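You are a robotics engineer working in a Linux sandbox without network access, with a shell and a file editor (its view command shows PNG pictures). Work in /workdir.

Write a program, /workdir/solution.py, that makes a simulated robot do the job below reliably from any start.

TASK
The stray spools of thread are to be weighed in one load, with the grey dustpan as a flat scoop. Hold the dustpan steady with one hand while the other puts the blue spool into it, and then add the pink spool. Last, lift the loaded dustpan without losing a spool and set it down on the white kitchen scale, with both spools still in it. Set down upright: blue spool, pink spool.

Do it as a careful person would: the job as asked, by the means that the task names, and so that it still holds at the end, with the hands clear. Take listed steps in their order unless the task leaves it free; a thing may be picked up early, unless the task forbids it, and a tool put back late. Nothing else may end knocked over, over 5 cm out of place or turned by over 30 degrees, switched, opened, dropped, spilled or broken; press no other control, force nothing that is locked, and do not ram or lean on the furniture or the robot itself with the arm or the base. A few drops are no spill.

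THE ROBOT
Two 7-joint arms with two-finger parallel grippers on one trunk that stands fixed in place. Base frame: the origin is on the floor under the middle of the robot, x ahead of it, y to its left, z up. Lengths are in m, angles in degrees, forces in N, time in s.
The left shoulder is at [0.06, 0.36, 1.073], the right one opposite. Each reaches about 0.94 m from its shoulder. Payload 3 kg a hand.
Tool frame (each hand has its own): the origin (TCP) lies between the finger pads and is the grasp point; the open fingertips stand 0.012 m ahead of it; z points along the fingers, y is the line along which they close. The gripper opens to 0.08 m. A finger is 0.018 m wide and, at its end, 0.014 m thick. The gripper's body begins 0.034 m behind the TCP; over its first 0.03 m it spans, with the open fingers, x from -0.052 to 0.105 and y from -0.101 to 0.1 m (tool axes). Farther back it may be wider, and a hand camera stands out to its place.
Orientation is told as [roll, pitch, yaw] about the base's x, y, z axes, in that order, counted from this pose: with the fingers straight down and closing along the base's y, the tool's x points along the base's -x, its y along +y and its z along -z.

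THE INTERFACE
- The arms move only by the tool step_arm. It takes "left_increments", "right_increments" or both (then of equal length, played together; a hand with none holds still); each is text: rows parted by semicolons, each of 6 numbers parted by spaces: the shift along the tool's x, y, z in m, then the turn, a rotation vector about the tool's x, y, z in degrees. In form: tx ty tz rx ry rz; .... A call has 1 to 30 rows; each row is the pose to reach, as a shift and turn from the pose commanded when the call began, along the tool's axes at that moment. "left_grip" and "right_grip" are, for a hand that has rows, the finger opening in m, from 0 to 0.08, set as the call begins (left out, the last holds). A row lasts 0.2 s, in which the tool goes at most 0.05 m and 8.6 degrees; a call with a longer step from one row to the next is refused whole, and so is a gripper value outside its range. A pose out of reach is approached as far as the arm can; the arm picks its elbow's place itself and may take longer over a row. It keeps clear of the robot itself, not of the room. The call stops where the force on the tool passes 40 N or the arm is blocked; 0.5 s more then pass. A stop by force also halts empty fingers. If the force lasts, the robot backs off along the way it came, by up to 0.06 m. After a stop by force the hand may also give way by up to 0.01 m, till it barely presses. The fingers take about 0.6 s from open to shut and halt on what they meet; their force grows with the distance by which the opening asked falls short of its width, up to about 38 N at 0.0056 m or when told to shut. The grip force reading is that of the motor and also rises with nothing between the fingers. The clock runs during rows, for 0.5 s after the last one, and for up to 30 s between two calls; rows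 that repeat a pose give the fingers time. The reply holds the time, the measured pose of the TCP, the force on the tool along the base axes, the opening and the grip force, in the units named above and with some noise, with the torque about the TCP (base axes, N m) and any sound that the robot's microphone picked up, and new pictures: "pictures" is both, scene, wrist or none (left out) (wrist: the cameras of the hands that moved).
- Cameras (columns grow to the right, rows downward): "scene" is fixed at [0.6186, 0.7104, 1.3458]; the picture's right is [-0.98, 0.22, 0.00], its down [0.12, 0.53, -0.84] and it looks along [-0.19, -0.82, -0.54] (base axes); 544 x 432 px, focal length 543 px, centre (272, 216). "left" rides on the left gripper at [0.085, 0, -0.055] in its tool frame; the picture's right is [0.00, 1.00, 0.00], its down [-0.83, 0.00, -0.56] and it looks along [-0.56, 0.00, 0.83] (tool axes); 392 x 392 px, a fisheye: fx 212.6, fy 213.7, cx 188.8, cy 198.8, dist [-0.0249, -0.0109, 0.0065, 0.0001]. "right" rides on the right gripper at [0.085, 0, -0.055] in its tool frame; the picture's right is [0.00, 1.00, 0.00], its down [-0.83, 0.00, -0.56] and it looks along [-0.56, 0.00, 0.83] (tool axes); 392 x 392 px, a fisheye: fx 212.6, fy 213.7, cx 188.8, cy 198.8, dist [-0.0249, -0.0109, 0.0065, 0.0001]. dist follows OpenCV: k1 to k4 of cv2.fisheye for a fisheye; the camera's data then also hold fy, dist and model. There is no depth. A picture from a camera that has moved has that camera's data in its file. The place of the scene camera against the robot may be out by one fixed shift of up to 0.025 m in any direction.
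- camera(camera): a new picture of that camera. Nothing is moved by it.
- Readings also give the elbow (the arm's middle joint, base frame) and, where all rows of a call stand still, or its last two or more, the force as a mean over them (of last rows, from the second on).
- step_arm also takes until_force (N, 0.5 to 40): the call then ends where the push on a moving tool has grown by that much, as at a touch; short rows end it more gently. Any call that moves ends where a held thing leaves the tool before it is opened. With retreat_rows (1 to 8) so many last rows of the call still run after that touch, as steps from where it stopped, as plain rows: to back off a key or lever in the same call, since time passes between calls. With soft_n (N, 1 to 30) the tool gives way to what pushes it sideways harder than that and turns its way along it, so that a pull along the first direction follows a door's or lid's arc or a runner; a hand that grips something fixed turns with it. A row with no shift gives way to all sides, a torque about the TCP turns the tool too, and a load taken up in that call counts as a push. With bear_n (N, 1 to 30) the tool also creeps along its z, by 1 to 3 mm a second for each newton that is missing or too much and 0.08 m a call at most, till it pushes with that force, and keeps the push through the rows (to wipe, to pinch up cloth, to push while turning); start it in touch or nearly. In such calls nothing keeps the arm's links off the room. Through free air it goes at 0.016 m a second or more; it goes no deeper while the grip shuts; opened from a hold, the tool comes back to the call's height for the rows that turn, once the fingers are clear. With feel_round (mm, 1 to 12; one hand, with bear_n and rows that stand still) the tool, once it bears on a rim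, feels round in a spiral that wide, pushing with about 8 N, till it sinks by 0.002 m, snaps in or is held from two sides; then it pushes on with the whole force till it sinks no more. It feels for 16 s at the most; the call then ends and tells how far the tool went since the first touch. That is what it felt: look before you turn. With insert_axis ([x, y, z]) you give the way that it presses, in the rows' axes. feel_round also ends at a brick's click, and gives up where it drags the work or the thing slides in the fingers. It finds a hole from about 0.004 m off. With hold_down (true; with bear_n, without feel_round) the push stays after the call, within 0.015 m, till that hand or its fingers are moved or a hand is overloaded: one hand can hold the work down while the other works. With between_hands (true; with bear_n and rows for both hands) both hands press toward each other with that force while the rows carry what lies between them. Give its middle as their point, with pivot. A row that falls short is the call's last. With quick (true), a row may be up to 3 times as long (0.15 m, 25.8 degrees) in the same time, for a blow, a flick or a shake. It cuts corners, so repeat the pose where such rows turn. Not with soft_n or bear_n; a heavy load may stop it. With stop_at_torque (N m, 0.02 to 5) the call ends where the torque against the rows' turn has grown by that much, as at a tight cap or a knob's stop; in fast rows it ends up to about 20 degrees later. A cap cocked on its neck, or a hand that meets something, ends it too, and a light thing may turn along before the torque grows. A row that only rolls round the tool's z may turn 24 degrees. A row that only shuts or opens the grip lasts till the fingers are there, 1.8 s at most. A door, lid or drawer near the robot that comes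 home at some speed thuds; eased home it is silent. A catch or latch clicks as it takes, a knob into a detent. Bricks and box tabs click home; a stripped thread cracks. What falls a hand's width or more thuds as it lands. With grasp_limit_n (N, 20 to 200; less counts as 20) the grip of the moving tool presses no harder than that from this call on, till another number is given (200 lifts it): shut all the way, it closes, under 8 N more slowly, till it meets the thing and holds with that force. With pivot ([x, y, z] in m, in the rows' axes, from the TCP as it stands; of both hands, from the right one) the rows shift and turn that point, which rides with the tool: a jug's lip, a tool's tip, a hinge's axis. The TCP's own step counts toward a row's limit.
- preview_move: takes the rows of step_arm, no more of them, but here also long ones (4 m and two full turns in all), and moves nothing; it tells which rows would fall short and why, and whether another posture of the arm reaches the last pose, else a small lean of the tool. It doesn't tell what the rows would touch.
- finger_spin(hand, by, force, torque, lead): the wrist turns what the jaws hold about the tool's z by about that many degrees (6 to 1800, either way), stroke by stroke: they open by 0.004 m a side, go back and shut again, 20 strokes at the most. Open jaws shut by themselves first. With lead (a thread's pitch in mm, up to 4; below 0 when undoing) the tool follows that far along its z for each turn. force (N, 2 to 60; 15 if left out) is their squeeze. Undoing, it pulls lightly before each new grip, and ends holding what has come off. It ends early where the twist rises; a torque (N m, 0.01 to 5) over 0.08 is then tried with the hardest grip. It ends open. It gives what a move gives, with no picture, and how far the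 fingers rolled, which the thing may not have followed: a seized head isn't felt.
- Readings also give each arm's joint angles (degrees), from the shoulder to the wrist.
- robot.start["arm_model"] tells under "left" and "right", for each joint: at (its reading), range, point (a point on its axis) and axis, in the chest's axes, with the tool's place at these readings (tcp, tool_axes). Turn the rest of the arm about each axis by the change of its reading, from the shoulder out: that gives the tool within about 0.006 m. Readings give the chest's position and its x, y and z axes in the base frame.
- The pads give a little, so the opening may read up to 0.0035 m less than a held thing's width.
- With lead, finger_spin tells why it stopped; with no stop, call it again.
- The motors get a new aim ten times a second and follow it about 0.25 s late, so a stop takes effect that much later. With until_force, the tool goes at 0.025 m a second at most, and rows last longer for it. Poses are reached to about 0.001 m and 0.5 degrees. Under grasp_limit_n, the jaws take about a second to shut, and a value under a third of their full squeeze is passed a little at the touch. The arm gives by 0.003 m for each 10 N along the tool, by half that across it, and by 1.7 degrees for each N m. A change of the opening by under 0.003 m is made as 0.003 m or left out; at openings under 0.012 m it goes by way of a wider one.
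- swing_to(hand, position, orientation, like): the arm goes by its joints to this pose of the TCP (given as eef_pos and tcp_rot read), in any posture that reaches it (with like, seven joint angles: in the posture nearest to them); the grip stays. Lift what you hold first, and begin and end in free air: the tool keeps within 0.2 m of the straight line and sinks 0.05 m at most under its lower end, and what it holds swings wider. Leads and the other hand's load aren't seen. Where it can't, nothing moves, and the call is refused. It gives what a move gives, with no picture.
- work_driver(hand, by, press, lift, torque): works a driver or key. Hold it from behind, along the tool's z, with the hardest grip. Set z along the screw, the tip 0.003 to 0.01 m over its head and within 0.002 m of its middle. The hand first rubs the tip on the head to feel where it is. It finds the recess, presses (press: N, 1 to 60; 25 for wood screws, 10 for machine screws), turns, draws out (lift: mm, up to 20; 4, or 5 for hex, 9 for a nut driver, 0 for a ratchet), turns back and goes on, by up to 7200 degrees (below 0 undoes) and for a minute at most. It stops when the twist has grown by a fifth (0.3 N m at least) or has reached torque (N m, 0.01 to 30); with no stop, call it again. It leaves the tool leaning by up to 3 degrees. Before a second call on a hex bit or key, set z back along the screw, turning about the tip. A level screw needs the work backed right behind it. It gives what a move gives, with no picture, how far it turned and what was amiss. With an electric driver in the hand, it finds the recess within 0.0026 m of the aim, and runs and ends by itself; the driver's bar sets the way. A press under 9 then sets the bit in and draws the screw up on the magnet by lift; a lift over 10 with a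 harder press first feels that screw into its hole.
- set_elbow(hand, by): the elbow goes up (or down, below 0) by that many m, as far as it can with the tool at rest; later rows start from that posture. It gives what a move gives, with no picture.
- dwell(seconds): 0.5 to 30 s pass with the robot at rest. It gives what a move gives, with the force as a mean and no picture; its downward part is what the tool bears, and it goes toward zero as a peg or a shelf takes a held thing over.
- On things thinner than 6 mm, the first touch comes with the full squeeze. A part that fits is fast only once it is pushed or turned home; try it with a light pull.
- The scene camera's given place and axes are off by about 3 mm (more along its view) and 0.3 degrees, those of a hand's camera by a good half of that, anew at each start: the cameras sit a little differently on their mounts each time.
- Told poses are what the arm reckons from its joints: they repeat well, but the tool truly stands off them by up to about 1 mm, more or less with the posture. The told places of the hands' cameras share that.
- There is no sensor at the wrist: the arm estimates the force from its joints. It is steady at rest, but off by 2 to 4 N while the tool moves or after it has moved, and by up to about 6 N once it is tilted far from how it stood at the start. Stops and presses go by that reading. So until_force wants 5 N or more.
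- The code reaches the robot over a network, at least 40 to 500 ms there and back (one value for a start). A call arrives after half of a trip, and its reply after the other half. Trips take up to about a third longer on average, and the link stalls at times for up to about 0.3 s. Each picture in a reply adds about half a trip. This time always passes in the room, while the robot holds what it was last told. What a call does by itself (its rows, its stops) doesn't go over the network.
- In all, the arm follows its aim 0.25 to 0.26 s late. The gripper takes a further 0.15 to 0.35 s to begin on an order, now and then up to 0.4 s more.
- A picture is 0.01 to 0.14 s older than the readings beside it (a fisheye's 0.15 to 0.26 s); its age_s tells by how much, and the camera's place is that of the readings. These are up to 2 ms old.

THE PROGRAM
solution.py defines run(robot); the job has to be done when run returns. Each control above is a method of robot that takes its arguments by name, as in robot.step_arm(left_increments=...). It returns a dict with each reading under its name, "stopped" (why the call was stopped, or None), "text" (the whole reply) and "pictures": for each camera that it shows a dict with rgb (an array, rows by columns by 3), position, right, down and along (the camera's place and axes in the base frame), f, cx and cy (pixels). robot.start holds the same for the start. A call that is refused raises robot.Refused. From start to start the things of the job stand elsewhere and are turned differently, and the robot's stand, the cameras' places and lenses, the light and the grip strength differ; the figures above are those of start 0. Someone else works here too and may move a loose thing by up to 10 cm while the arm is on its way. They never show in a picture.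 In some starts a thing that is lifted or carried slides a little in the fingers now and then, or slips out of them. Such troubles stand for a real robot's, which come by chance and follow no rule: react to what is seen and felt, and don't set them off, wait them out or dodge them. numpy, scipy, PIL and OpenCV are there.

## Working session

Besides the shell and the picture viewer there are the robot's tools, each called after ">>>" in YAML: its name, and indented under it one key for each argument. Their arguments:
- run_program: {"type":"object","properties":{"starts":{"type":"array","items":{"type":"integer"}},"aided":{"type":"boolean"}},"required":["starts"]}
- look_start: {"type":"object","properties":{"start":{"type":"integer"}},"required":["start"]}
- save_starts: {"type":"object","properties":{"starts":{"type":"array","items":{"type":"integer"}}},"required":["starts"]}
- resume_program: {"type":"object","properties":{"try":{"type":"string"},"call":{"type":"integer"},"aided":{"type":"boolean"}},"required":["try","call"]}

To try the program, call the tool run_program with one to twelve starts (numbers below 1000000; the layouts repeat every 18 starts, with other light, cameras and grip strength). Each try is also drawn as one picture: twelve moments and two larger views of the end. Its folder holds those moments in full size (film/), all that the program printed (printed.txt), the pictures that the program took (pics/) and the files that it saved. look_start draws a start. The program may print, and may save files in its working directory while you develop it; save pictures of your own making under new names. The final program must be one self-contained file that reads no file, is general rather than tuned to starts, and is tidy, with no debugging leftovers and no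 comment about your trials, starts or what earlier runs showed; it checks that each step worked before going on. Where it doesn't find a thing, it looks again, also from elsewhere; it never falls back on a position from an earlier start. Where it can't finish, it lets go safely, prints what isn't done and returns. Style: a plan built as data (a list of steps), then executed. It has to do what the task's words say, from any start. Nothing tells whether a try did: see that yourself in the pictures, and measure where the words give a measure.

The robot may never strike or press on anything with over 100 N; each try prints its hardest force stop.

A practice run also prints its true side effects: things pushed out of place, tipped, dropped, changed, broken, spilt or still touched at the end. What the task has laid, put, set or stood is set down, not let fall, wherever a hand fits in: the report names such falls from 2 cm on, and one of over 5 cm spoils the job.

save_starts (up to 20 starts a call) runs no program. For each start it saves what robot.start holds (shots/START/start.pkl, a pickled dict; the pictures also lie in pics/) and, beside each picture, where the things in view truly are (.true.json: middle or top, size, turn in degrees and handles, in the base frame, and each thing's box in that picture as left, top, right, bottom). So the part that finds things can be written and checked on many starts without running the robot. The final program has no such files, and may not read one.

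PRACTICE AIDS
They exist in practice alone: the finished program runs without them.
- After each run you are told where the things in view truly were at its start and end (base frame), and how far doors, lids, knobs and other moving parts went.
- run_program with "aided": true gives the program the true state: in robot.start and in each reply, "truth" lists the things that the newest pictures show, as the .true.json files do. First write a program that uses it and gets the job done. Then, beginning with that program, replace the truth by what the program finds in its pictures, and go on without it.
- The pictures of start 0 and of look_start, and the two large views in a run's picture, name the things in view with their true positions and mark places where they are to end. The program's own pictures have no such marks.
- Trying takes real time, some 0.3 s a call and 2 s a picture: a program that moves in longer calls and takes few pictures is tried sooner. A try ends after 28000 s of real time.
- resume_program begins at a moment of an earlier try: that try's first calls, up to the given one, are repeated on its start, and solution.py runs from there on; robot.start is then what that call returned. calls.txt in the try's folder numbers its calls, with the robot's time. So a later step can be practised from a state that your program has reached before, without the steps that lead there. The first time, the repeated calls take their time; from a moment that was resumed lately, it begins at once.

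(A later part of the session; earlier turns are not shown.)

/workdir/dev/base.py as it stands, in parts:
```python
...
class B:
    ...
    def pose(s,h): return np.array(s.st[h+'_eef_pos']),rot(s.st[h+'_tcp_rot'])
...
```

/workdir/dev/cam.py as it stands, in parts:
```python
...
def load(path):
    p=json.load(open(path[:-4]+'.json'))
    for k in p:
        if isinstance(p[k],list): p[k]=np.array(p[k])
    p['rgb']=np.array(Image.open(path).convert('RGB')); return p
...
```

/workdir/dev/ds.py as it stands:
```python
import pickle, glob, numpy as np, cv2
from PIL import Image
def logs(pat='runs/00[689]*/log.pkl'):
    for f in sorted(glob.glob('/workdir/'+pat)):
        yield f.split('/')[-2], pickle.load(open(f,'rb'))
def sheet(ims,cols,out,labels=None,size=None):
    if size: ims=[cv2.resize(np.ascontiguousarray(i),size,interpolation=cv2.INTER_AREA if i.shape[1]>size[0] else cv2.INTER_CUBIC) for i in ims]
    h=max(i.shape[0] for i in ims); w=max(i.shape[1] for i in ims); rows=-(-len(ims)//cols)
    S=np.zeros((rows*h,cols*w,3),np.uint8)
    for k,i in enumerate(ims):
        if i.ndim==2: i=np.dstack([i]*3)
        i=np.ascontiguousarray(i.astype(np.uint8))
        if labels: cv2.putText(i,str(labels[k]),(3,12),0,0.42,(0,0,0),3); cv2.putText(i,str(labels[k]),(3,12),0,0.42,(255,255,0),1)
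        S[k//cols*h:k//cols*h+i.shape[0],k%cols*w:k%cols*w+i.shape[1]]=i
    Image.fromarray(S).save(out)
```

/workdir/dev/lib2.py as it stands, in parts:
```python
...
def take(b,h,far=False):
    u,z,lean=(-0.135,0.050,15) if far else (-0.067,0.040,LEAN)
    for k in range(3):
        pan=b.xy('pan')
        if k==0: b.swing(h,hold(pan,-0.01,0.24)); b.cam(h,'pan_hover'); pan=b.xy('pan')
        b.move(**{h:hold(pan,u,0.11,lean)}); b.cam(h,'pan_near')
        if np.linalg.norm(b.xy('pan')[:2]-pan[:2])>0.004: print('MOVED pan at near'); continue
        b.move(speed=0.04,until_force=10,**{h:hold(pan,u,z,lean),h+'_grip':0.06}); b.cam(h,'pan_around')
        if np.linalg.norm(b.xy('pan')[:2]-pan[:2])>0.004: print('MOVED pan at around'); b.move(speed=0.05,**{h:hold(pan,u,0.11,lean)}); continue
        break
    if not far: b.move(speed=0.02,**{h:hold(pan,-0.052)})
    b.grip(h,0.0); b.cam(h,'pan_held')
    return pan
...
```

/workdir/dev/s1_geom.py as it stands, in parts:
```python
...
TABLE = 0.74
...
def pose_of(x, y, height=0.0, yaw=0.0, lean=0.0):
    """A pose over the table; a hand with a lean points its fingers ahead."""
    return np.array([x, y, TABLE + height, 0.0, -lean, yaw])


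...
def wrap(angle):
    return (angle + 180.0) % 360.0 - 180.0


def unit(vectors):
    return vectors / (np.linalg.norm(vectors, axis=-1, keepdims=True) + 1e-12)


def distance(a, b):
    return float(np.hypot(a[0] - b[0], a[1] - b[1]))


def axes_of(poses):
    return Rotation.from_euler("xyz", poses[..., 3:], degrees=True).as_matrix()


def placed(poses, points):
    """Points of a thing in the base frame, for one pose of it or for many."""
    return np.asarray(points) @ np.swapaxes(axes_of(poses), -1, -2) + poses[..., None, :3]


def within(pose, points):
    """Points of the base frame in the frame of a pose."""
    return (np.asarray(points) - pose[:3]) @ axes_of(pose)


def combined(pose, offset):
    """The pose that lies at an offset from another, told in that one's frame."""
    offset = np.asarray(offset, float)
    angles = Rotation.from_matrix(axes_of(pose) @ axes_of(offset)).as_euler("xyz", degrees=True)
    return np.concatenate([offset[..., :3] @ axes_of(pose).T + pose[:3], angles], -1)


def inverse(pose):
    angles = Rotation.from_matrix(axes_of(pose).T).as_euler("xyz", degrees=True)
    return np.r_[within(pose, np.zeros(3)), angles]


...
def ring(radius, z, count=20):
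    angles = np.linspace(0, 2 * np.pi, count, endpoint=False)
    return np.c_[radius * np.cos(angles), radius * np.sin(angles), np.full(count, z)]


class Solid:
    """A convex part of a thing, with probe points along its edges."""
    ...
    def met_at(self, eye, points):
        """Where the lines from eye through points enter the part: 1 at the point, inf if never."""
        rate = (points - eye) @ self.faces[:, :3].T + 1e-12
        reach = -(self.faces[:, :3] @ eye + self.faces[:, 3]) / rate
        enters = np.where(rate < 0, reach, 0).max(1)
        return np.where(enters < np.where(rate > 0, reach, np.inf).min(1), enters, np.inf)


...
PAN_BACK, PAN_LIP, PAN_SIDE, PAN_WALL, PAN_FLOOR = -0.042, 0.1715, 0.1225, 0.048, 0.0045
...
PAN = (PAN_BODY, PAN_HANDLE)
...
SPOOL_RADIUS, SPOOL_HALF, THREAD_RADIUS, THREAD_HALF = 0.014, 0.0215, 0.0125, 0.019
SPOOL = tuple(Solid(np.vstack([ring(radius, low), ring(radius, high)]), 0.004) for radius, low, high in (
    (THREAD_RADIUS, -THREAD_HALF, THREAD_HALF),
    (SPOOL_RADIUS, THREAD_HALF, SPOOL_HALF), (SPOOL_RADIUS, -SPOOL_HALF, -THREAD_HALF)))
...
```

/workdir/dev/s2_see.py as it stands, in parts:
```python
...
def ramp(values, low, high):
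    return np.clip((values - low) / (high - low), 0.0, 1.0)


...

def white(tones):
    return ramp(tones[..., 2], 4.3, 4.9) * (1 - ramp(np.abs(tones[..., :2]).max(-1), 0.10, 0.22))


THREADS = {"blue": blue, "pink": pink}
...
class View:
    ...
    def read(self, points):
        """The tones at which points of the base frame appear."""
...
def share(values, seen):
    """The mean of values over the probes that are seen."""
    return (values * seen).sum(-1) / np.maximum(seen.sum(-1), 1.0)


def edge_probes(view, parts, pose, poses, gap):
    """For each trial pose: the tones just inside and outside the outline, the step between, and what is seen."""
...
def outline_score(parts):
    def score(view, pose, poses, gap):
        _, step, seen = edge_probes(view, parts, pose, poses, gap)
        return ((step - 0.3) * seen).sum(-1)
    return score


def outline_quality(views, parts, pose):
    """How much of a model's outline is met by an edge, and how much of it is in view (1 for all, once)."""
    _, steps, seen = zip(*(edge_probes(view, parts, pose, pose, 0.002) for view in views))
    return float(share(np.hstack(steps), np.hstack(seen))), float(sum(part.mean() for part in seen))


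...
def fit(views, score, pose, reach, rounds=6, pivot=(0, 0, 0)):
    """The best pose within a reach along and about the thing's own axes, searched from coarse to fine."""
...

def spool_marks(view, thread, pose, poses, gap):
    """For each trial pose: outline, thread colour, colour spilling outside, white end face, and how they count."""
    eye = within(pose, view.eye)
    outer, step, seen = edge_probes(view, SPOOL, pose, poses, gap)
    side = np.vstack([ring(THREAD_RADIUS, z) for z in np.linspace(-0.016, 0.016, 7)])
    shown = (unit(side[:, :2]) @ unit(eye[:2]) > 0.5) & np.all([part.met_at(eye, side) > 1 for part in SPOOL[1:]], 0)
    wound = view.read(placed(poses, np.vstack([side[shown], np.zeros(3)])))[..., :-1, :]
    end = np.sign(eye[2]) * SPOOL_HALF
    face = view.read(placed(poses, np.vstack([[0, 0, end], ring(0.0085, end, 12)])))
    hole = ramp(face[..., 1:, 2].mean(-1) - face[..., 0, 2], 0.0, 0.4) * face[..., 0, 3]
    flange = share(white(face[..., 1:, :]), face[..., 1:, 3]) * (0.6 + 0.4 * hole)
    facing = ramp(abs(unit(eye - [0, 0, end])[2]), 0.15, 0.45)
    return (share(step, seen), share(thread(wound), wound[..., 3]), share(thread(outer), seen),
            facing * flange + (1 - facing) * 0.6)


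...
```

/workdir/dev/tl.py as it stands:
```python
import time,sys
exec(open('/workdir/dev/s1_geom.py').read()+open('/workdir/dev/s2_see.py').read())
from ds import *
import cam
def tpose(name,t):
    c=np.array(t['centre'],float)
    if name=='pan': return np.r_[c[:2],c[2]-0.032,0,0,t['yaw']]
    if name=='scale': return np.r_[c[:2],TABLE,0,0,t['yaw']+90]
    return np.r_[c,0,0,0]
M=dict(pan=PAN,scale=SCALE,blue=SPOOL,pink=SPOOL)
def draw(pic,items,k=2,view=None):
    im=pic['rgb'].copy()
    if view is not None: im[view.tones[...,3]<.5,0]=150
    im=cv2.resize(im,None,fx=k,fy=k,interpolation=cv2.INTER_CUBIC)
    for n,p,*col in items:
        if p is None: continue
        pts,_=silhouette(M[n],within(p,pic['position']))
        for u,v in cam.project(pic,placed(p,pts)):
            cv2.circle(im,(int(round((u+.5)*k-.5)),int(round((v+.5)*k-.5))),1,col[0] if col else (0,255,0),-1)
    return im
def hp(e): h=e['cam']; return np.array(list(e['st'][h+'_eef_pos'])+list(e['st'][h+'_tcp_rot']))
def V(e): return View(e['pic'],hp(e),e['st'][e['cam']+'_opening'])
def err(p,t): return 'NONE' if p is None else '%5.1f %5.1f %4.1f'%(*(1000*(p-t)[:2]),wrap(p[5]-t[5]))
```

View /workdir/tmp/a.png

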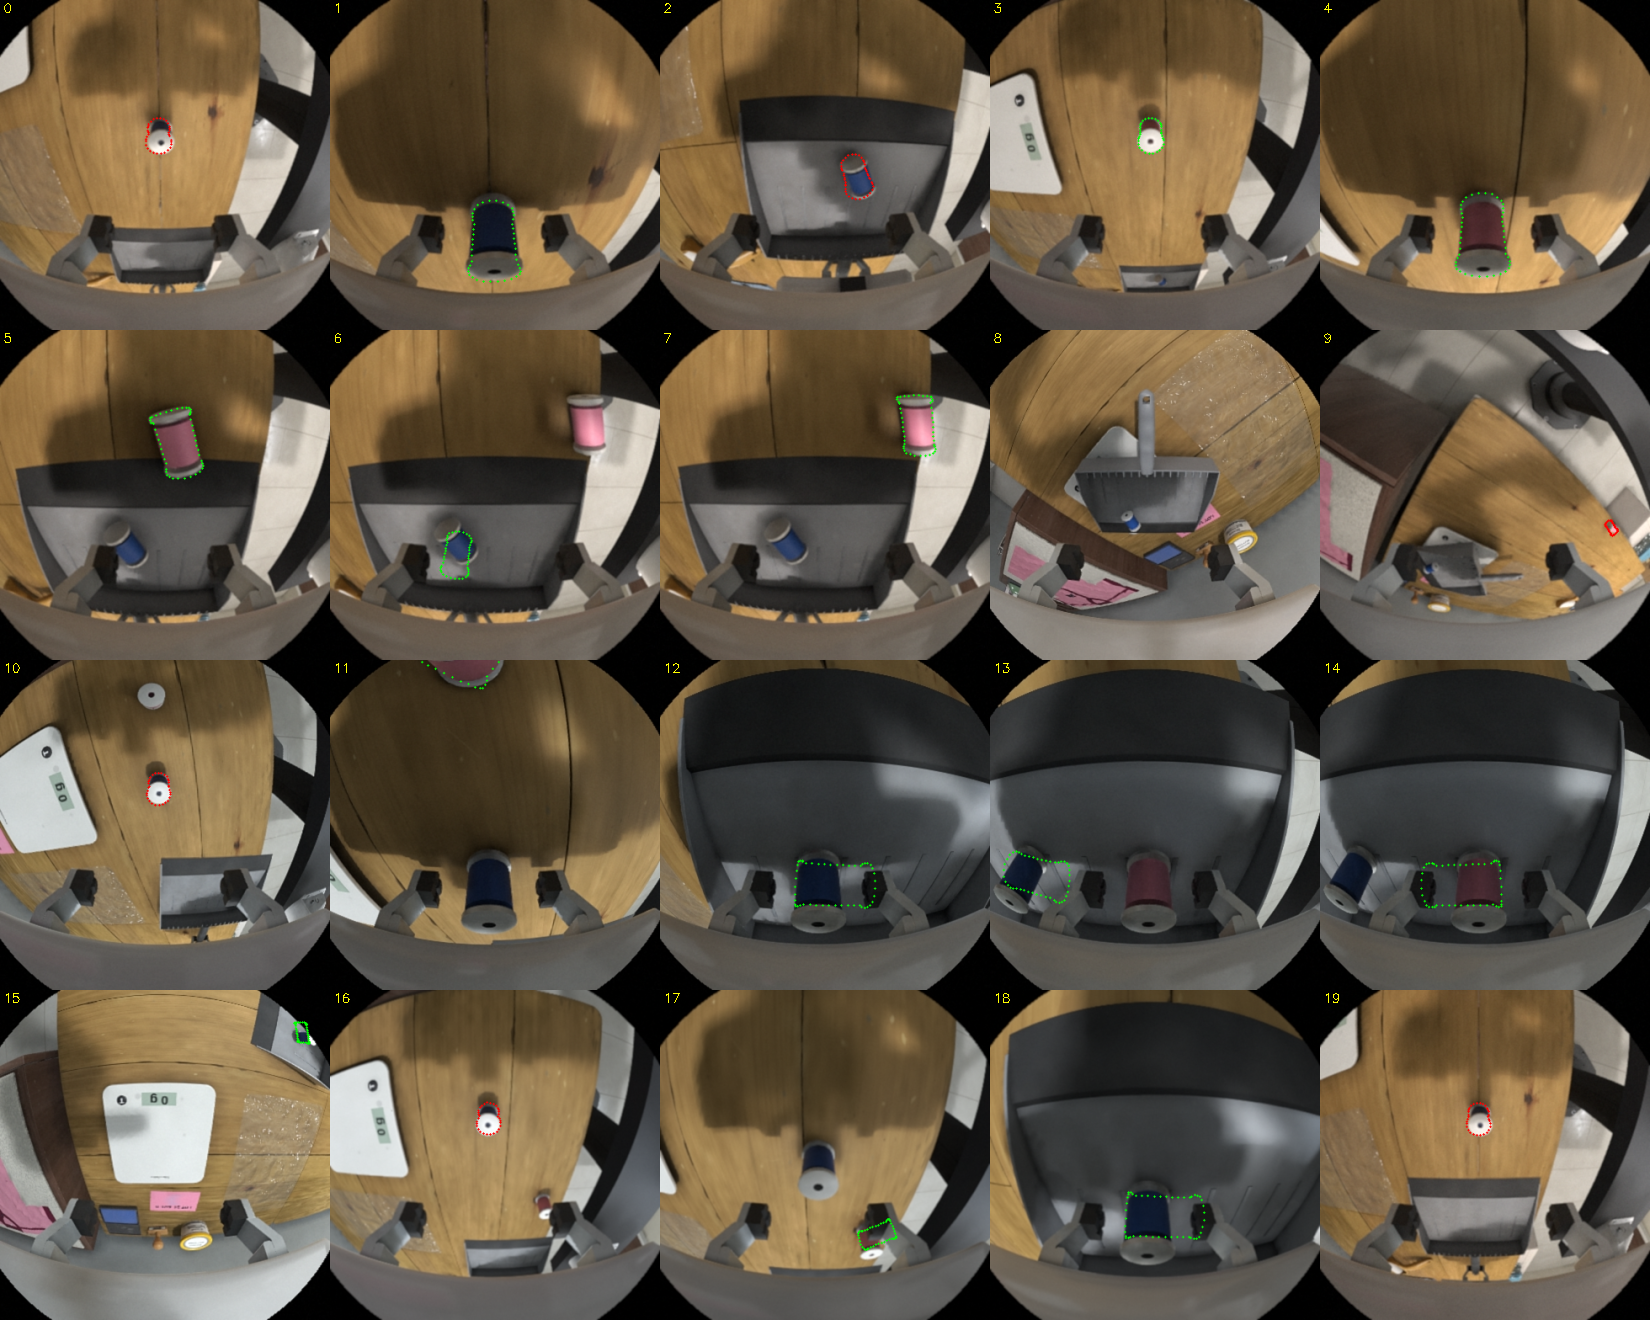

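```bash
cd /workdir/dev; python - <<'E'
s=open('s2_see.py').read()
a=s.index('def spool_marks'); 
s=s[:a]+'''def spool_score(thread):
    """Edges on the outline, thread colour on the winding and not beside it, a pale end with a dark hole."""
    side = np.vstack([ring(THREAD_RADIUS, z) for z in np.linspace(-0.017, 0.017, 7)])

    def score(view, pose, poses, gap):
        eye = within(pose, view.eye)
        outer, step, seen = edge_probes(view, SPOOL, pose, poses, gap)
        shown = (unit(side[:, :2]) @ unit(eye[:2]) > 0.4) & np.all([part.met_at(eye, side) > 1 for part in SPOOL[1:]], 0)
        wound = view.read(placed(poses, side[shown] if shown.any() else side))
        end = np.sign(eye[2]) * SPOOL_HALF
        face = view.read(placed(poses, np.vstack([[0, 0, end], ring(0.0085, end, 12)])))
        hole = ramp(face[..., 1:, 2].mean(-1) - face[..., 0, 2], 0.0, 0.5)
        facing = ramp(abs(unit(eye - [0, 0, end])[2]), 0.15, 0.45)
        flange = facing * (plain(face[..., 1:, :]) * face[..., 1:, 3]).mean(-1) * (0.6 + 0.4 * hole)
        return ((1.5 * step - thread(outer)) * seen).mean(-1) + 1.5 * (thread(wound) * wound[..., 3]).mean(-1) + flange
    return score


def spool_quality(view, thread, pose):
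    """From 0 to 1, how well the pixels of thread, flanges and outline agree with a spool at this pose."""
    eye = within(pose, view.eye)
    near = view.rays @ unit(pose[:3] - view.eye) > np.cos(0.036 / np.linalg.norm(eye))
    tones = view.tones[near]
    depths = np.array([part.met_at(eye, eye + view.rays[near] @ axes_of(pose)) for part in SPOOL])
    hit = np.isfinite(depths.min(0))
    wound, seen = hit & (depths.argmin(0) == 0), tones[:, 3]
    _, step, edge_seen = edge_probes(view, SPOOL, pose, pose, 0.0025)
    overlap = share(thread(tones) * wound, seen * np.maximum(thread(tones), wound) ** 1) if False else (thread(tones) * wound * seen).sum() / max((np.maximum(thread(tones), wound) * seen).sum(), 1)
    return overlap, share(plain(tones), seen * (hit & ~wound)), share(step, edge_seen), edge_seen.mean()


def stands(spool):
    return abs(axes_of(spool)[2, 2]) > 0.8


def fit_spool(view, thread, guess, reach=0.02):
    return fit([view], spool_score(thread), guess, (reach, reach, 0, 0, 0, 0) if stands(guess) else (0, reach, reach, 30, 0, 0))
'''
s=s.replace('''def white(tones):
    return ramp(tones[..., 2], 4.3, 4.9) * (1 - ramp(np.abs(tones[..., :2]).max(-1), 0.10, 0.22))''','''def plain(tones):
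    return ramp(tones[..., 2], 3.6, 4.2) * (1 - ramp(np.abs(tones[..., :2]).max(-1), 0.12, 0.26))


def white(tones):
    return ramp(tones[..., 2], 4.3, 4.9) * plain(tones)''')
open('s2_see.py','w').write(s)
E
cat > t3.py <<'E'
from tl import *
rows=[]
for n,l in logs():
    for e in l:
        tag=e['tag']; k=e['known']
        if not tag.endswith(('survey','hover','near','around','check','end','set','scale','lost1','lost2')): continue
        view=V(e); pan=tpose('pan',k['pan'])
        def floor_under(q):
            u,w,_=within(pan,q); return pan[2]-TABLE+PAN_FLOOR if PAN_BACK<u<PAN_LIP and abs(w)<PAN_SIDE else 0
        for c,thread in THREADS.items():
            t=tpose(c,k[c])
            mask=(thread(view.tones)*view.tones[...,3]>0.5).astype(np.uint8)
            count,labels,stats,_=cv2.connectedComponentsWithStats(mask)
            for label in range(1,count):
                ray=unit(view.rays[labels==label].mean(0))
                if ray[2]>-0.3: continue
                floor=floor_under(view.eye+ray*(TABLE+0.03-view.eye[2])/ray[2])
                away=(TABLE+floor+0.02-view.eye[2])/ray[2]; x,y,_=view.eye+ray*away
                area=stats[label,cv2.CC_STAT_AREA]*(away/view.focal[0])**2
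                if not(0.4e-4<area<16e-4 and .1<x<1 and away<.75): continue
                u=fit_spool(view,thread,pose_of(x,y,floor+SPOOL_HALF)); qu=spool_quality(view,thread,u)
                ly=[fit_spool(view,thread,pose_of(x,y,floor+SPOOL_RADIUS,yaw,89.9)) for yaw in(0,45,90,135)]; ql=[spool_quality(view,thread,p) for p in ly]
                j=int(np.argmax([np.prod(q[:3]) for q in ql]))
                rows.append(dict(n=n,tag=tag,c=c,true=distance([x,y],t)<.035,tilt=k[c]['tilt'],away=away,ang=np.degrees(np.arccos(-ray[2])),du=distance(u,t)*1e3,dl=distance(ly[j],t)*1e3,qu=qu,ql=ql[j],pu=u,pl=ly[j],pic=e['pic']))
pickle.dump(rows,open('../tmp/rows.pkl','wb'))
E
time python t3.py; cat > t3b.py <<'E'
from tl import *
rows=pickle.load(open('../tmp/rows.pkl','rb'))
def pr(name,rs):
    if not rs: return
    f=lambda v:' '.join('%.2f'%x for x in np.percentile(v,[0,10,50,90,100]))
    print('%-22s n=%d'%(name,len(rs)))
    for h in('qu','ql'):
        print('   ',h,' | '.join(f([r[h][i] for r in rs]) for i in range(3)),'| prod',f([np.prod(r[h][:3]) for r in rs]))
    print('    du',f([r['du'] for r in rs]),'ratio l/u',f([np.prod(r['ql'][:3])/(np.prod(r['qu'][:3])+1e-3) for r in rs]))
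vis=[r for r in rows if r['qu'][3]>.8 and r['ql'][3]>.8]
pr('upright close',[r for r in vis if r['true'] and r['tilt']<10 and r['away']<.15])
pr('upright mid',[r for r in vis if r['true'] and r['tilt']<10 and .15<r['away']<.32])
pr('upright far',[r for r in vis if r['true'] and r['tilt']<10 and r['away']>.32])
pr('lying',[r for r in vis if r['true'] and r['tilt']>60])
pr('false',[r for r in vis if not r['true']])
E
python t3b.py
```

```text
upright close          n=72
    qu 0.59 0.67 0.79 0.83 0.86 | 0.68 0.81 0.91 0.95 0.98 | 0.73 0.82 0.97 0.98 0.99 | prod 0.42 0.51 0.65 0.74 0.80
    ql 0.12 0.16 0.36 0.69 0.72 | 0.15 0.22 0.36 0.81 0.96 | 0.42 0.54 0.69 0.78 0.87 | prod 0.03 0.04 0.06 0.28 0.36
    du 0.09 0.77 2.32 5.47 10.41 ratio l/u 0.03 0.07 0.09 0.48 0.75
upright mid            n=75
    qu 0.17 0.48 0.67 0.76 0.82 | 0.86 0.95 0.99 1.00 1.00 | 0.67 0.74 0.85 0.97 0.99 | prod 0.16 0.44 0.54 0.62 0.70
    ql 0.00 0.10 0.26 0.48 0.73 | 0.24 0.31 0.88 0.95 1.00 | 0.40 0.46 0.57 0.74 0.92 | prod 0.00 0.02 0.16 0.21 0.39
    du 0.35 0.91 1.97 3.91 13.71 ratio l/u 0.00 0.05 0.29 0.41 0.69
upright far            n=92
    qu 0.18 0.50 0.66 0.73 0.78 | 0.76 0.88 0.97 1.00 1.00 | 0.55 0.80 0.96 0.98 0.99 | prod 0.16 0.42 0.56 0.65 0.74
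    ql 0.02 0.13 0.41 0.72 0.78 | 0.15 0.26 0.54 0.91 1.00 | 0.37 0.57 0.73 0.95 0.98 | prod 0.01 0.04 0.15 0.41 0.54
    du 0.34 1.37 3.39 8.03 16.62 ratio l/u 0.03 0.07 0.24 0.79 0.98
lying                  n=7
    qu 0.17 0.37 0.53 0.67 0.72 | 0.10 0.15 0.71 0.88 0.89 | 0.46 0.50 0.61 0.73 0.80 | prod 0.02 0.02 0.21 0.33 0.37
    ql 0.63 0.69 0.79 0.82 0.83 | 0.72 0.79 0.90 0.99 0.99 | 0.63 0.65 0.74 0.92 1.00 | prod 0.28 0.37 0.56 0.68 0.71
    du 1.61 5.32 12.00 17.32 18.12 ratio l/u 1.41 1.55 2.63 18.13 27.69
false                  n=19
    qu 0.11 0.13 0.22 0.34 0.48 | 0.02 0.07 0.21 0.99 0.99 | 0.25 0.29 0.50 0.65 0.80 | prod 0.00 0.01 0.02 0.11 0.11
    ql 0.18 0.22 0.27 0.66 0.69 | 0.40 0.53 0.73 0.99 1.00 | 0.43 0.53 0.65 0.73 0.74 | prod 0.06 0.12 0.15 0.24 0.28
    du 70.63 89.05 644.30 1017.51 1090.53 ratio l/u 1.27 1.35 9.55 25.50 36.57
real	1m17.805s
user	1m35.489s
sys	0m0.711s
```

```bash
cd /workdir/dev; python - <<'E'
s=open('s2_see.py').read()
a=s.index('    overlap = share(')
s=s[:a]+'''    overlap = (thread(tones) * wound * seen).sum() / max((np.maximum(thread(tones), wound) * seen).sum(), 1.0)
    return overlap * share(plain(tones), seen * (hit & ~wound)) * share(step, edge_seen) * (edge_seen.mean() > 0.8)


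def stands(spool):
    return abs(axes_of(spool)[2, 2]) > 0.8


def fit_spool(view, thread, guess):
    reach = (0.02, 0.02, 0, 0, 0, 0) if stands(guess) else (0, 0.02, 0.02, 30, 0, 0)
    pose = fit([view], spool_score(thread), guess, reach)
    return spool_quality(view, thread, pose), pose


def thread_patches(view, thread, floor_under):
    """Where on the table, and over what floor, patches of a thread's colour and a spool's size lie."""
    mask = (thread(view.tones) * view.tones[..., 3] > 0.5).astype(np.uint8)
    count, labels, stats, _ = cv2.connectedComponentsWithStats(mask)
    for label in range(1, count):
        ray = unit(view.rays[labels == label].mean(0))
        if ray[2] > -0.3:
            continue
        floor = floor_under(view.eye + ray * (TABLE + 0.03 - view.eye[2]) / ray[2])
        away = (TABLE + floor + 0.02 - view.eye[2]) / ray[2]
        x, y, _ = view.eye + ray * away
        if 0.4e-4 < stats[label, cv2.CC_STAT_AREA] * (away / view.focal[0]) ** 2 < 16e-4 and 0.1 < x < 1.0 and away < 0.75:
            yield x, y, floor


def find_spool(views, colour, floor_under):
    """The spool of this colour, standing or lying, or None; the nearest good sight of it counts."""
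    thread, best, surest = THREADS[colour], None, 0.0
    for view in views:
        for x, y, floor in thread_patches(view, thread, floor_under):
            fits = [fit_spool(view, thread, pose_of(x, y, floor + SPOOL_HALF))]
            if fits[0][0] < 0.55:
                fits += [fit_spool(view, thread, pose_of(x, y, floor + SPOOL_RADIUS, yaw, 89.9)) for yaw in range(0, 180, 45)]
            quality, pose = max(fits, key=lambda pair: pair[0])
            sure = quality / (0.5 + np.linalg.norm(pose[:3] - view.eye))
            if quality > 0.34 and sure > surest:
                best, surest = pose, sure
    return best
'''
open('s2_see.py','w').write(s)
E
cat > t4.py <<'E'
from tl import *
rows=pickle.load(open('../tmp/rows.pkl','rb'))
L=dict(logs())
for suf in('near','around','check'):
    E=[]
    for n,l in L.items():
        for e in l:
            for c in THREADS:
                if e['tag']==c+'_'+suf and e['known'][c]['tilt']<5:
                    t=tpose(c,e['known'][c]); v=V(e); q,p=fit_spool(v,THREADS[c],t+[.005,.005,0,0,0,0])
                    if q>.34: E.append(((p-t)[:3]@axes_of(hp(e)))[:2]*1e3)
    print(suf,len(E),'mean',np.mean(E,0).round(1),'sd',np.std(E,0).round(1),'max',np.abs(E).max(0).round(1))
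rng=np.random.default_rng(1)
for tag,piv in(('pan_hover',0),('pan_near',-.08),('pan_around',-.08),('blue_check',0.06),('blue_over',.08),('end',0)):
    E=[];Q=[];Qf=[]
    for n,l in L.items():
        for e in l:
            if e['tag']==tag and e['known']['pan']['tilt']<1 and (tag!='end' or e['cam']=='left'):
                t=tpose('pan',e['known']['pan']); v=V(e)
                p=fit([v],outline_score(PAN),t+rng.uniform(-1,1,6)*[.01,.01,0,0,0,3],(.02,.02,0,0,0,7),pivot=(piv,0,0))
                E.append(np.r_[(within(t,placed(p,[piv,0,0])[0])-[piv,0,0])[:2]*1e3,wrap(p[5]-t[5])]); Q.append(outline_quality([v],PAN,p))
                for d in([.05,0],[-.05,0],[0,.05],[0,-.06]):
                    f=fit([v],outline_score(PAN),combined(t,[*d,0,0,0,0]),(.02,.02,0,0,0,7),pivot=(piv,0,0))
                    if distance(f,t)>.01: Qf.append(outline_quality([v],PAN,f)[0])
    print(tag,len(E),'mean',np.mean(E,0).round(1),'sd',np.std(E,0).round(1),'max',np.abs(E).max(0).round(1),'q,seen min',np.min(Q,0).round(2),'false q',np.percentile(Qf,[50,90,100]).round(2))
E
time python t4.py
cat > t5.py <<'E'
from tl import *
G=(-.052,0,.044)
for n,l in list(logs())+list(logs('runs/011_start2/log.pkl')):
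    ref=None
    for e in l:
        if e['cam']!='left': continue
        t=tpose('pan',e['known']['pan']); h=hp(e); v=V(e) if e['tag'] in('choked','held','lifted','mid','over') else None
        if e['tag'] in('choked','held'):
            g=combined(h,inverse(np.array([-.0545,0,h[2]-TABLE,0,h[4],0])))
            p=fit([v],outline_score(PAN),g,(.005,.005,.004,2,2,3),8,G); ref=combined(inverse(h),p); d0=t[2]-h[2]; out='%s q%.2f'%(n,outline_quality([v],PAN,p)[0])
        elif v is not None and ref is not None:
            g=combined(h,ref)
            p=fit([v],outline_score(PAN),combined(g,[0,0,-.008,0,2,0]),(.003,.002,.016,3,6,1),9,G)
            rel=combined(inverse(g),p); lip=placed(rel,[[PAN_LIP,0,0],G])[:,2]-[0,G[2]]
            out+=' | %s slid %.0f lip %.0f pitch %.1f roll %.1f q%.2f (true %.0f t%d)'%(e['tag'][:3],lip[1]*1e3,lip[0]*1e3,rel[4],rel[3],outline_quality([v],PAN,p)[0],(t[2]-h[2]-d0)*1e3,e['known']['pan']['tilt'])
            if e['tag']=='over' or '011' in n: print(out)
E
time python t5.py
```

```text
near 26 mean [0.6 0.4] sd [3.  1.7] max [12.1  4.4]
around 24 mean [2.6 0.3] sd [2.4 1.5] max [9.2 3.3]
check 19 mean [ 1.7 -0.1] sd [1.7 1.8] max [5.6 4.4]
pan_hover 16 mean [-2.7 -1.4 -0.2] sd [1.9 2.  0.4] max [6.1 4.2 0.9] q,seen min [0.73 0.87] false q [0.49 0.63 0.71]
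pan_near 20 mean [ 2.3 -0.1 -0.4] sd [9.5 3.1 0.3] max [34.2 10.8  1. ] q,seen min [0.52 0.64] false q [0.41 0.55 0.93]
pan_around 15 mean [ 5.1 -3.4 -0.8] sd [6.4 4.6 1.7] max [19.3 12.1  5.1] q,seen min [0.43 0.46] false q [0.35 0.52 0.64]
blue_check 11 mean [-0.2 -0.1  0.1] sd [1.5 1.4 0.2] max [2.5 2.1 0.4] q,seen min [0.65 0.74] false q [0.57 0.59 0.67]
blue_over 12 mean [-0.8 -1.1 -0.2] sd [1.8 1.6 0.4] max [4.5 3.4 1. ] q,seen min [0.75 0.35] false q [0.59 0.74 0.85]
end 9 mean [-2.7 -1.5 -0.3] sd [1.1 1.8 0.2] max [5.  4.6 0.6] q,seen min [0.78 0.83] false q [0.47 0.6  0.64]
008_start0 q0.94 | lif slid -1 lip -4 pitch 0.7 roll 0.6 q0.93 (true -0 t0) | mid slid -1 lip -4 pitch 0.7 roll 0.0 q0.89 (true -0 t0) | ove slid -0 lip -4 pitch 0.8 roll 0.2 q0.84 (true 0 t0)
008_start1 q0.93 | lif slid -1 lip -2 pitch 0.4 roll 0.6 q0.91 (true -0 t0) | mid slid -0 lip -2 pitch 0.5 roll 0.1 q0.87 (true 0 t0) | ove slid 0 lip -1 pitch 0.3 roll 0.0 q0.75 (true 1 t0)
008_start2 q0.96 | lif slid -1 lip -4 pitch 0.8 roll 0.5 q0.87 (true -0 t0) | mid slid -1 lip -5 pitch 1.0 roll 0.5 q0.85 (true -0 t0) | ove slid -0 lip -4 pitch 1.0 roll 0.4 q0.81 (true 0 t1)
009_start11 q0.94 | lif slid -1 lip -2 pitch 0.2 roll 0.6 q0.89 (true 0 t0) | mid slid -0 lip -3 pitch 0.7 roll 0.3 q0.86 (true -1 t0) | ove slid -1 lip -4 pitch 0.6 roll -0.0 q0.74 (true -1 t0)
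009_start13 q0.91 | lif slid -1 lip -4 pitch 0.7 roll 0.4 q0.86 (true 0 t0) | mid slid -0 lip -2 pitch 0.6 roll 0.4 q0.89 (true 1 t0) | ove slid -1 lip -3 pitch 0.7 roll 0.5 q0.78 (true 0 t1)
009_start16 q0.93 | lif slid -24 lip -46 pitch 5.7 roll 0.2 q0.96 (true -29 t6) | mid slid -26 lip -50 pitch 6.3 roll -0.0 q0.94 (true -30 t5) | ove slid -33 lip -16 pitch -4.3 roll -2.8 q0.38 (true -46 t0)
009_start4 q0.92 | lif slid -20 lip -24 pitch 0.9 roll 0.3 q0.90 (true -19 t0) | mid slid -20 lip -22 pitch 0.5 roll 0.1 q0.92 (true -19 t0) | ove slid -23 lip -40 pitch 4.5 roll -0.5 q0.81 (true -26 t3)
009_start6 q0.93 | lif slid -0 lip -11 pitch 2.9 roll 0.5 q0.89 (true -2 t2) | mid slid -0 lip -11 pitch 2.7 roll 0.2 q0.86 (true -2 t2) | ove slid 0 lip -10 pitch 2.6 roll 0.2 q0.75 (true -1 t2)
009_start8 q0.98 | lif slid 0 lip -1 pitch 0.2 roll 0.0 q0.94 (true 0 t0) | mid slid -0 lip -1 pitch 0.3 roll 0.1 q0.86 (true 0 t0) | ove slid -0 lip -0 pitch 0.1 roll -0.2 q0.77 (true 0 t1)
011_start2 q0.98 | lif slid -1 lip -2 pitch 0.4 roll 0.2 q0.93 (true -0 t0)
011_start2 q0.98 | lif slid -0 lip -0 pitch 0.1 roll 0.1 q0.96 (true -1 t0)
011_start2 q0.98 | lif slid -1 lip -2 pitch 0.3 roll 0.1 q0.92 (true 0 t0)
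011_start2 q0.98 | lif slid 0 lip -22 pitch 5.8 roll 1.0 q0.95 (true -5 t6)
011_start2 q0.96 | lif slid -1 lip -4 pitch 0.8 roll 0.4 q0.91 (true 0 t0)
real	0m28.045s
user	0m31.353s
sys	0m0.599s

real	0m4.112s
user	0m3.993s
sys	0m0.272s
```

```bash
cd /workdir/dev; cat > t6.py <<'E'
from tl import *
L=dict(logs()); rng=np.random.default_rng(1); ims=[]; lab=[]
for tag,piv in(('pan_near',-.08),('pan_around',-.08)):
    for n,l in L.items():
        for e in l:
            if e['tag']==tag:
                t=tpose('pan',e['known']['pan']); v=V(e)
                p=fit([v],outline_score(PAN),t+rng.uniform(-1,1,6)*[.01,.01,0,0,0,3],(.02,.02,0,0,0,7),pivot=(piv,0,0))
                d=np.r_[(within(t,placed(p,[piv,0,0])[0])-[piv,0,0])[:2]*1e3,wrap(p[5]-t[5])]
                if np.abs(d[:2]).max()>4.5: ims.append(draw(e['pic'],[('pan',t,(255,0,0)),('pan',p)],1)); lab.append('%s %s %s %.2f'%(n[4:],tag[4:],d.round(0),outline_quality([v],PAN,p)[0]))
sheet(ims[:12],4,'../tmp/a.png',lab)
E
python t6.py
```

```text
(no output)
```

View /workdir/tmp/a.png

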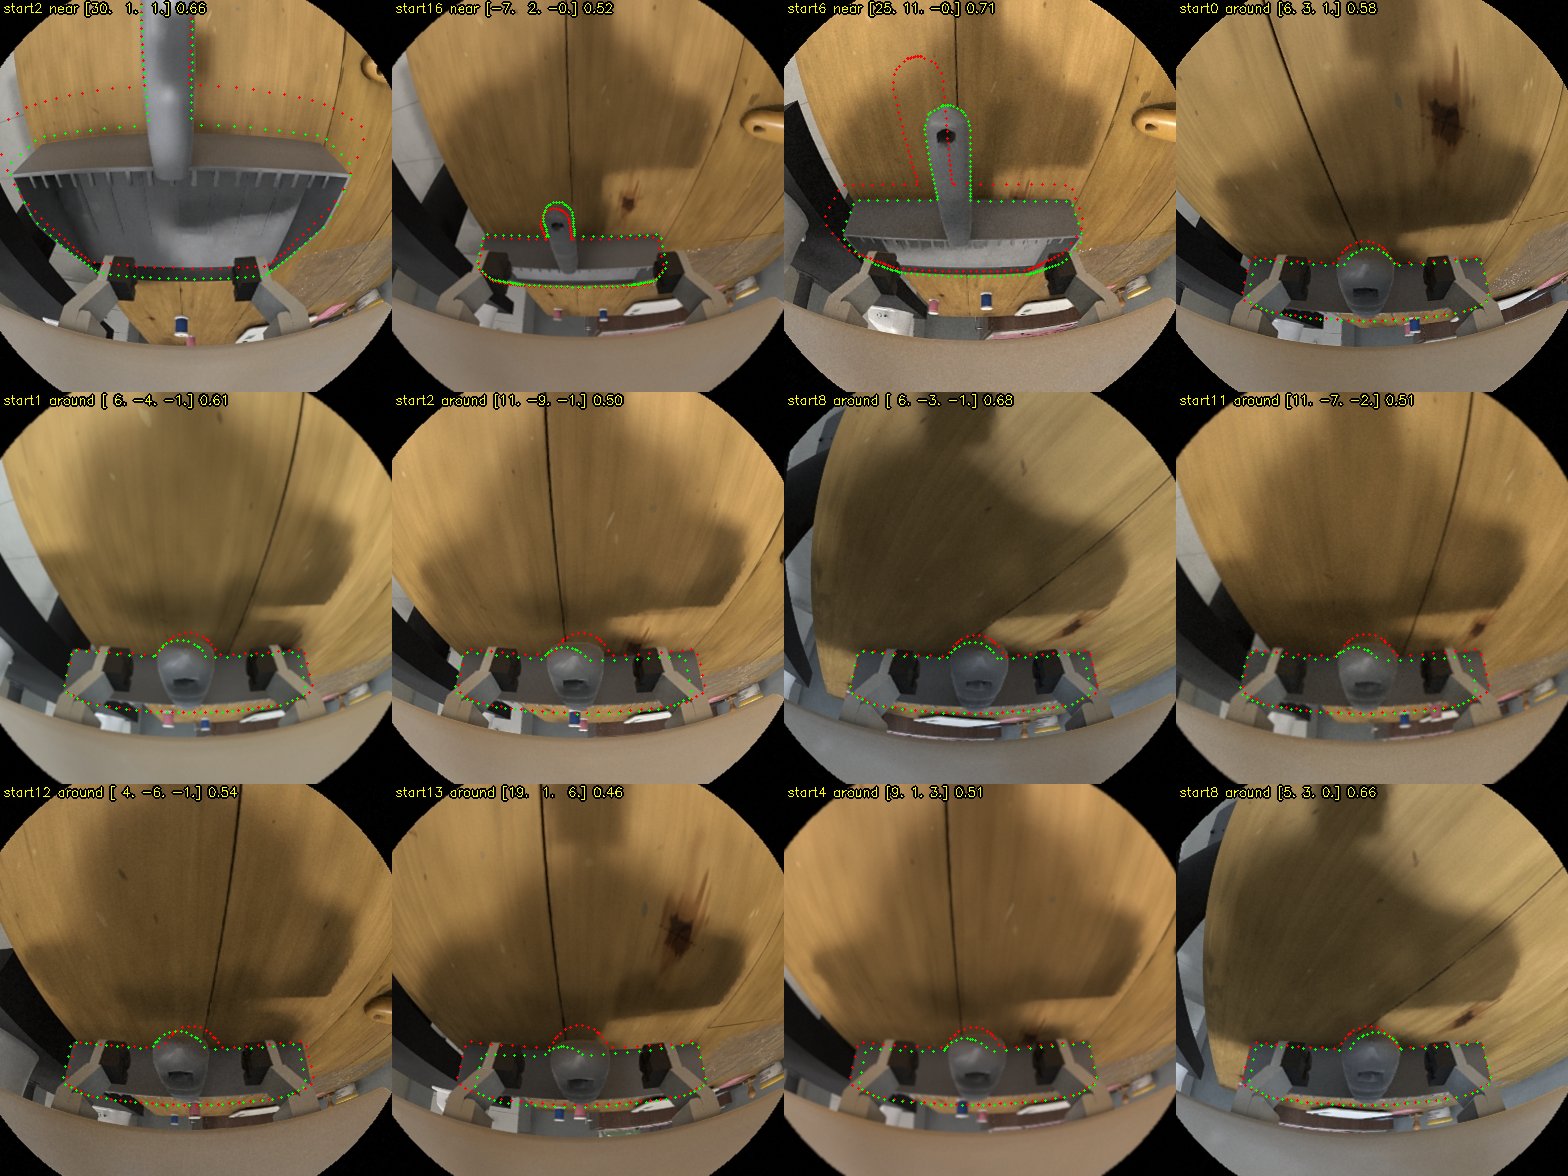

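```bash
cd /workdir/dev; cat > t7.py <<'E'
from tl import *
from scipy.optimize import minimize
L=dict(logs()); D=[]
for n,l in L.items():
    for i,e in enumerate(l):
        if e['tag'] in('pan_hover','pan_near','blue_check','blue_over','pan_held') and e['known']['pan']['tilt']<1 and '006' not in n:
            t=tpose('pan',e['known']['pan']); v=V(e); v.rays=None
            p=fit([v],outline_score(PAN),t,(.006,.006,0,0,0,1),4)
            if distance(p,t)<.006 and (e['tag']!='pan_near' or np.linalg.norm(np.subtract(l[i+1]['known']['pan']['centre'],e['known']['pan']['centre']))<.001): D.append((v,t))
print(len(D))
def mk(q):
    back,lip,side,wall,flat,z0,z1,r0,r1,tip=q
    b=Solid([(x,y,z) for y in(-side,side) for x,z in((back,0),(back,wall),(flat,wall),(lip,.002),(lip,0))],.012)
    h=Solid([(x,y,z+z0+(z1-z0)*(x+.04)/(-.12)) for x,r in((-.04,r0),(tip+.011,r1),(tip+.004,r1*.77),(tip,.003)) for y,z,_ in ring(r,0,24)],.004)
    return b,h
def sc(q):
    m=mk(q); s=0
    for v,t in D:
        _,st,se=edge_probes(v,m,t,t,.003); s+=share(st,se)
    return s/len(D)
q=np.array([-.042,.1715,.1225,.048,.012,.043,.052,.0105,.011,-.168])
for it in range(3):
    for i in range(len(q)):
        ds=np.array([-3,-2,-1,0,1,2,3])*(.0004 if i in(7,8) else .003 if i==4 else .001); s=[sc(q+np.eye(10)[i]*d) for d in ds]
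        c=np.polyfit(ds,s,2); d=np.clip(-c[1]/2/c[0],ds[0],ds[-1]) if c[0]<0 else ds[int(np.argmax(s))]; q[i]+=d
    print(q.round(4),sc(q))
E
time python t7.py
```

```text
63
[-0.0422  0.1691  0.1212  0.0476  0.0096  0.0454  0.055   0.0105  0.01
 -0.1681] 0.8286547
[-0.0427  0.1693  0.1212  0.0481  0.0006  0.0432  0.0558  0.0114  0.0099
 -0.1687] 0.8339345
[-0.0426  0.1694  0.1216  0.0485  0.0028  0.042   0.056   0.0126  0.0097
 -0.1689] 0.8357808
real	0m10.124s
user	0m9.844s
sys	0m0.432s
```

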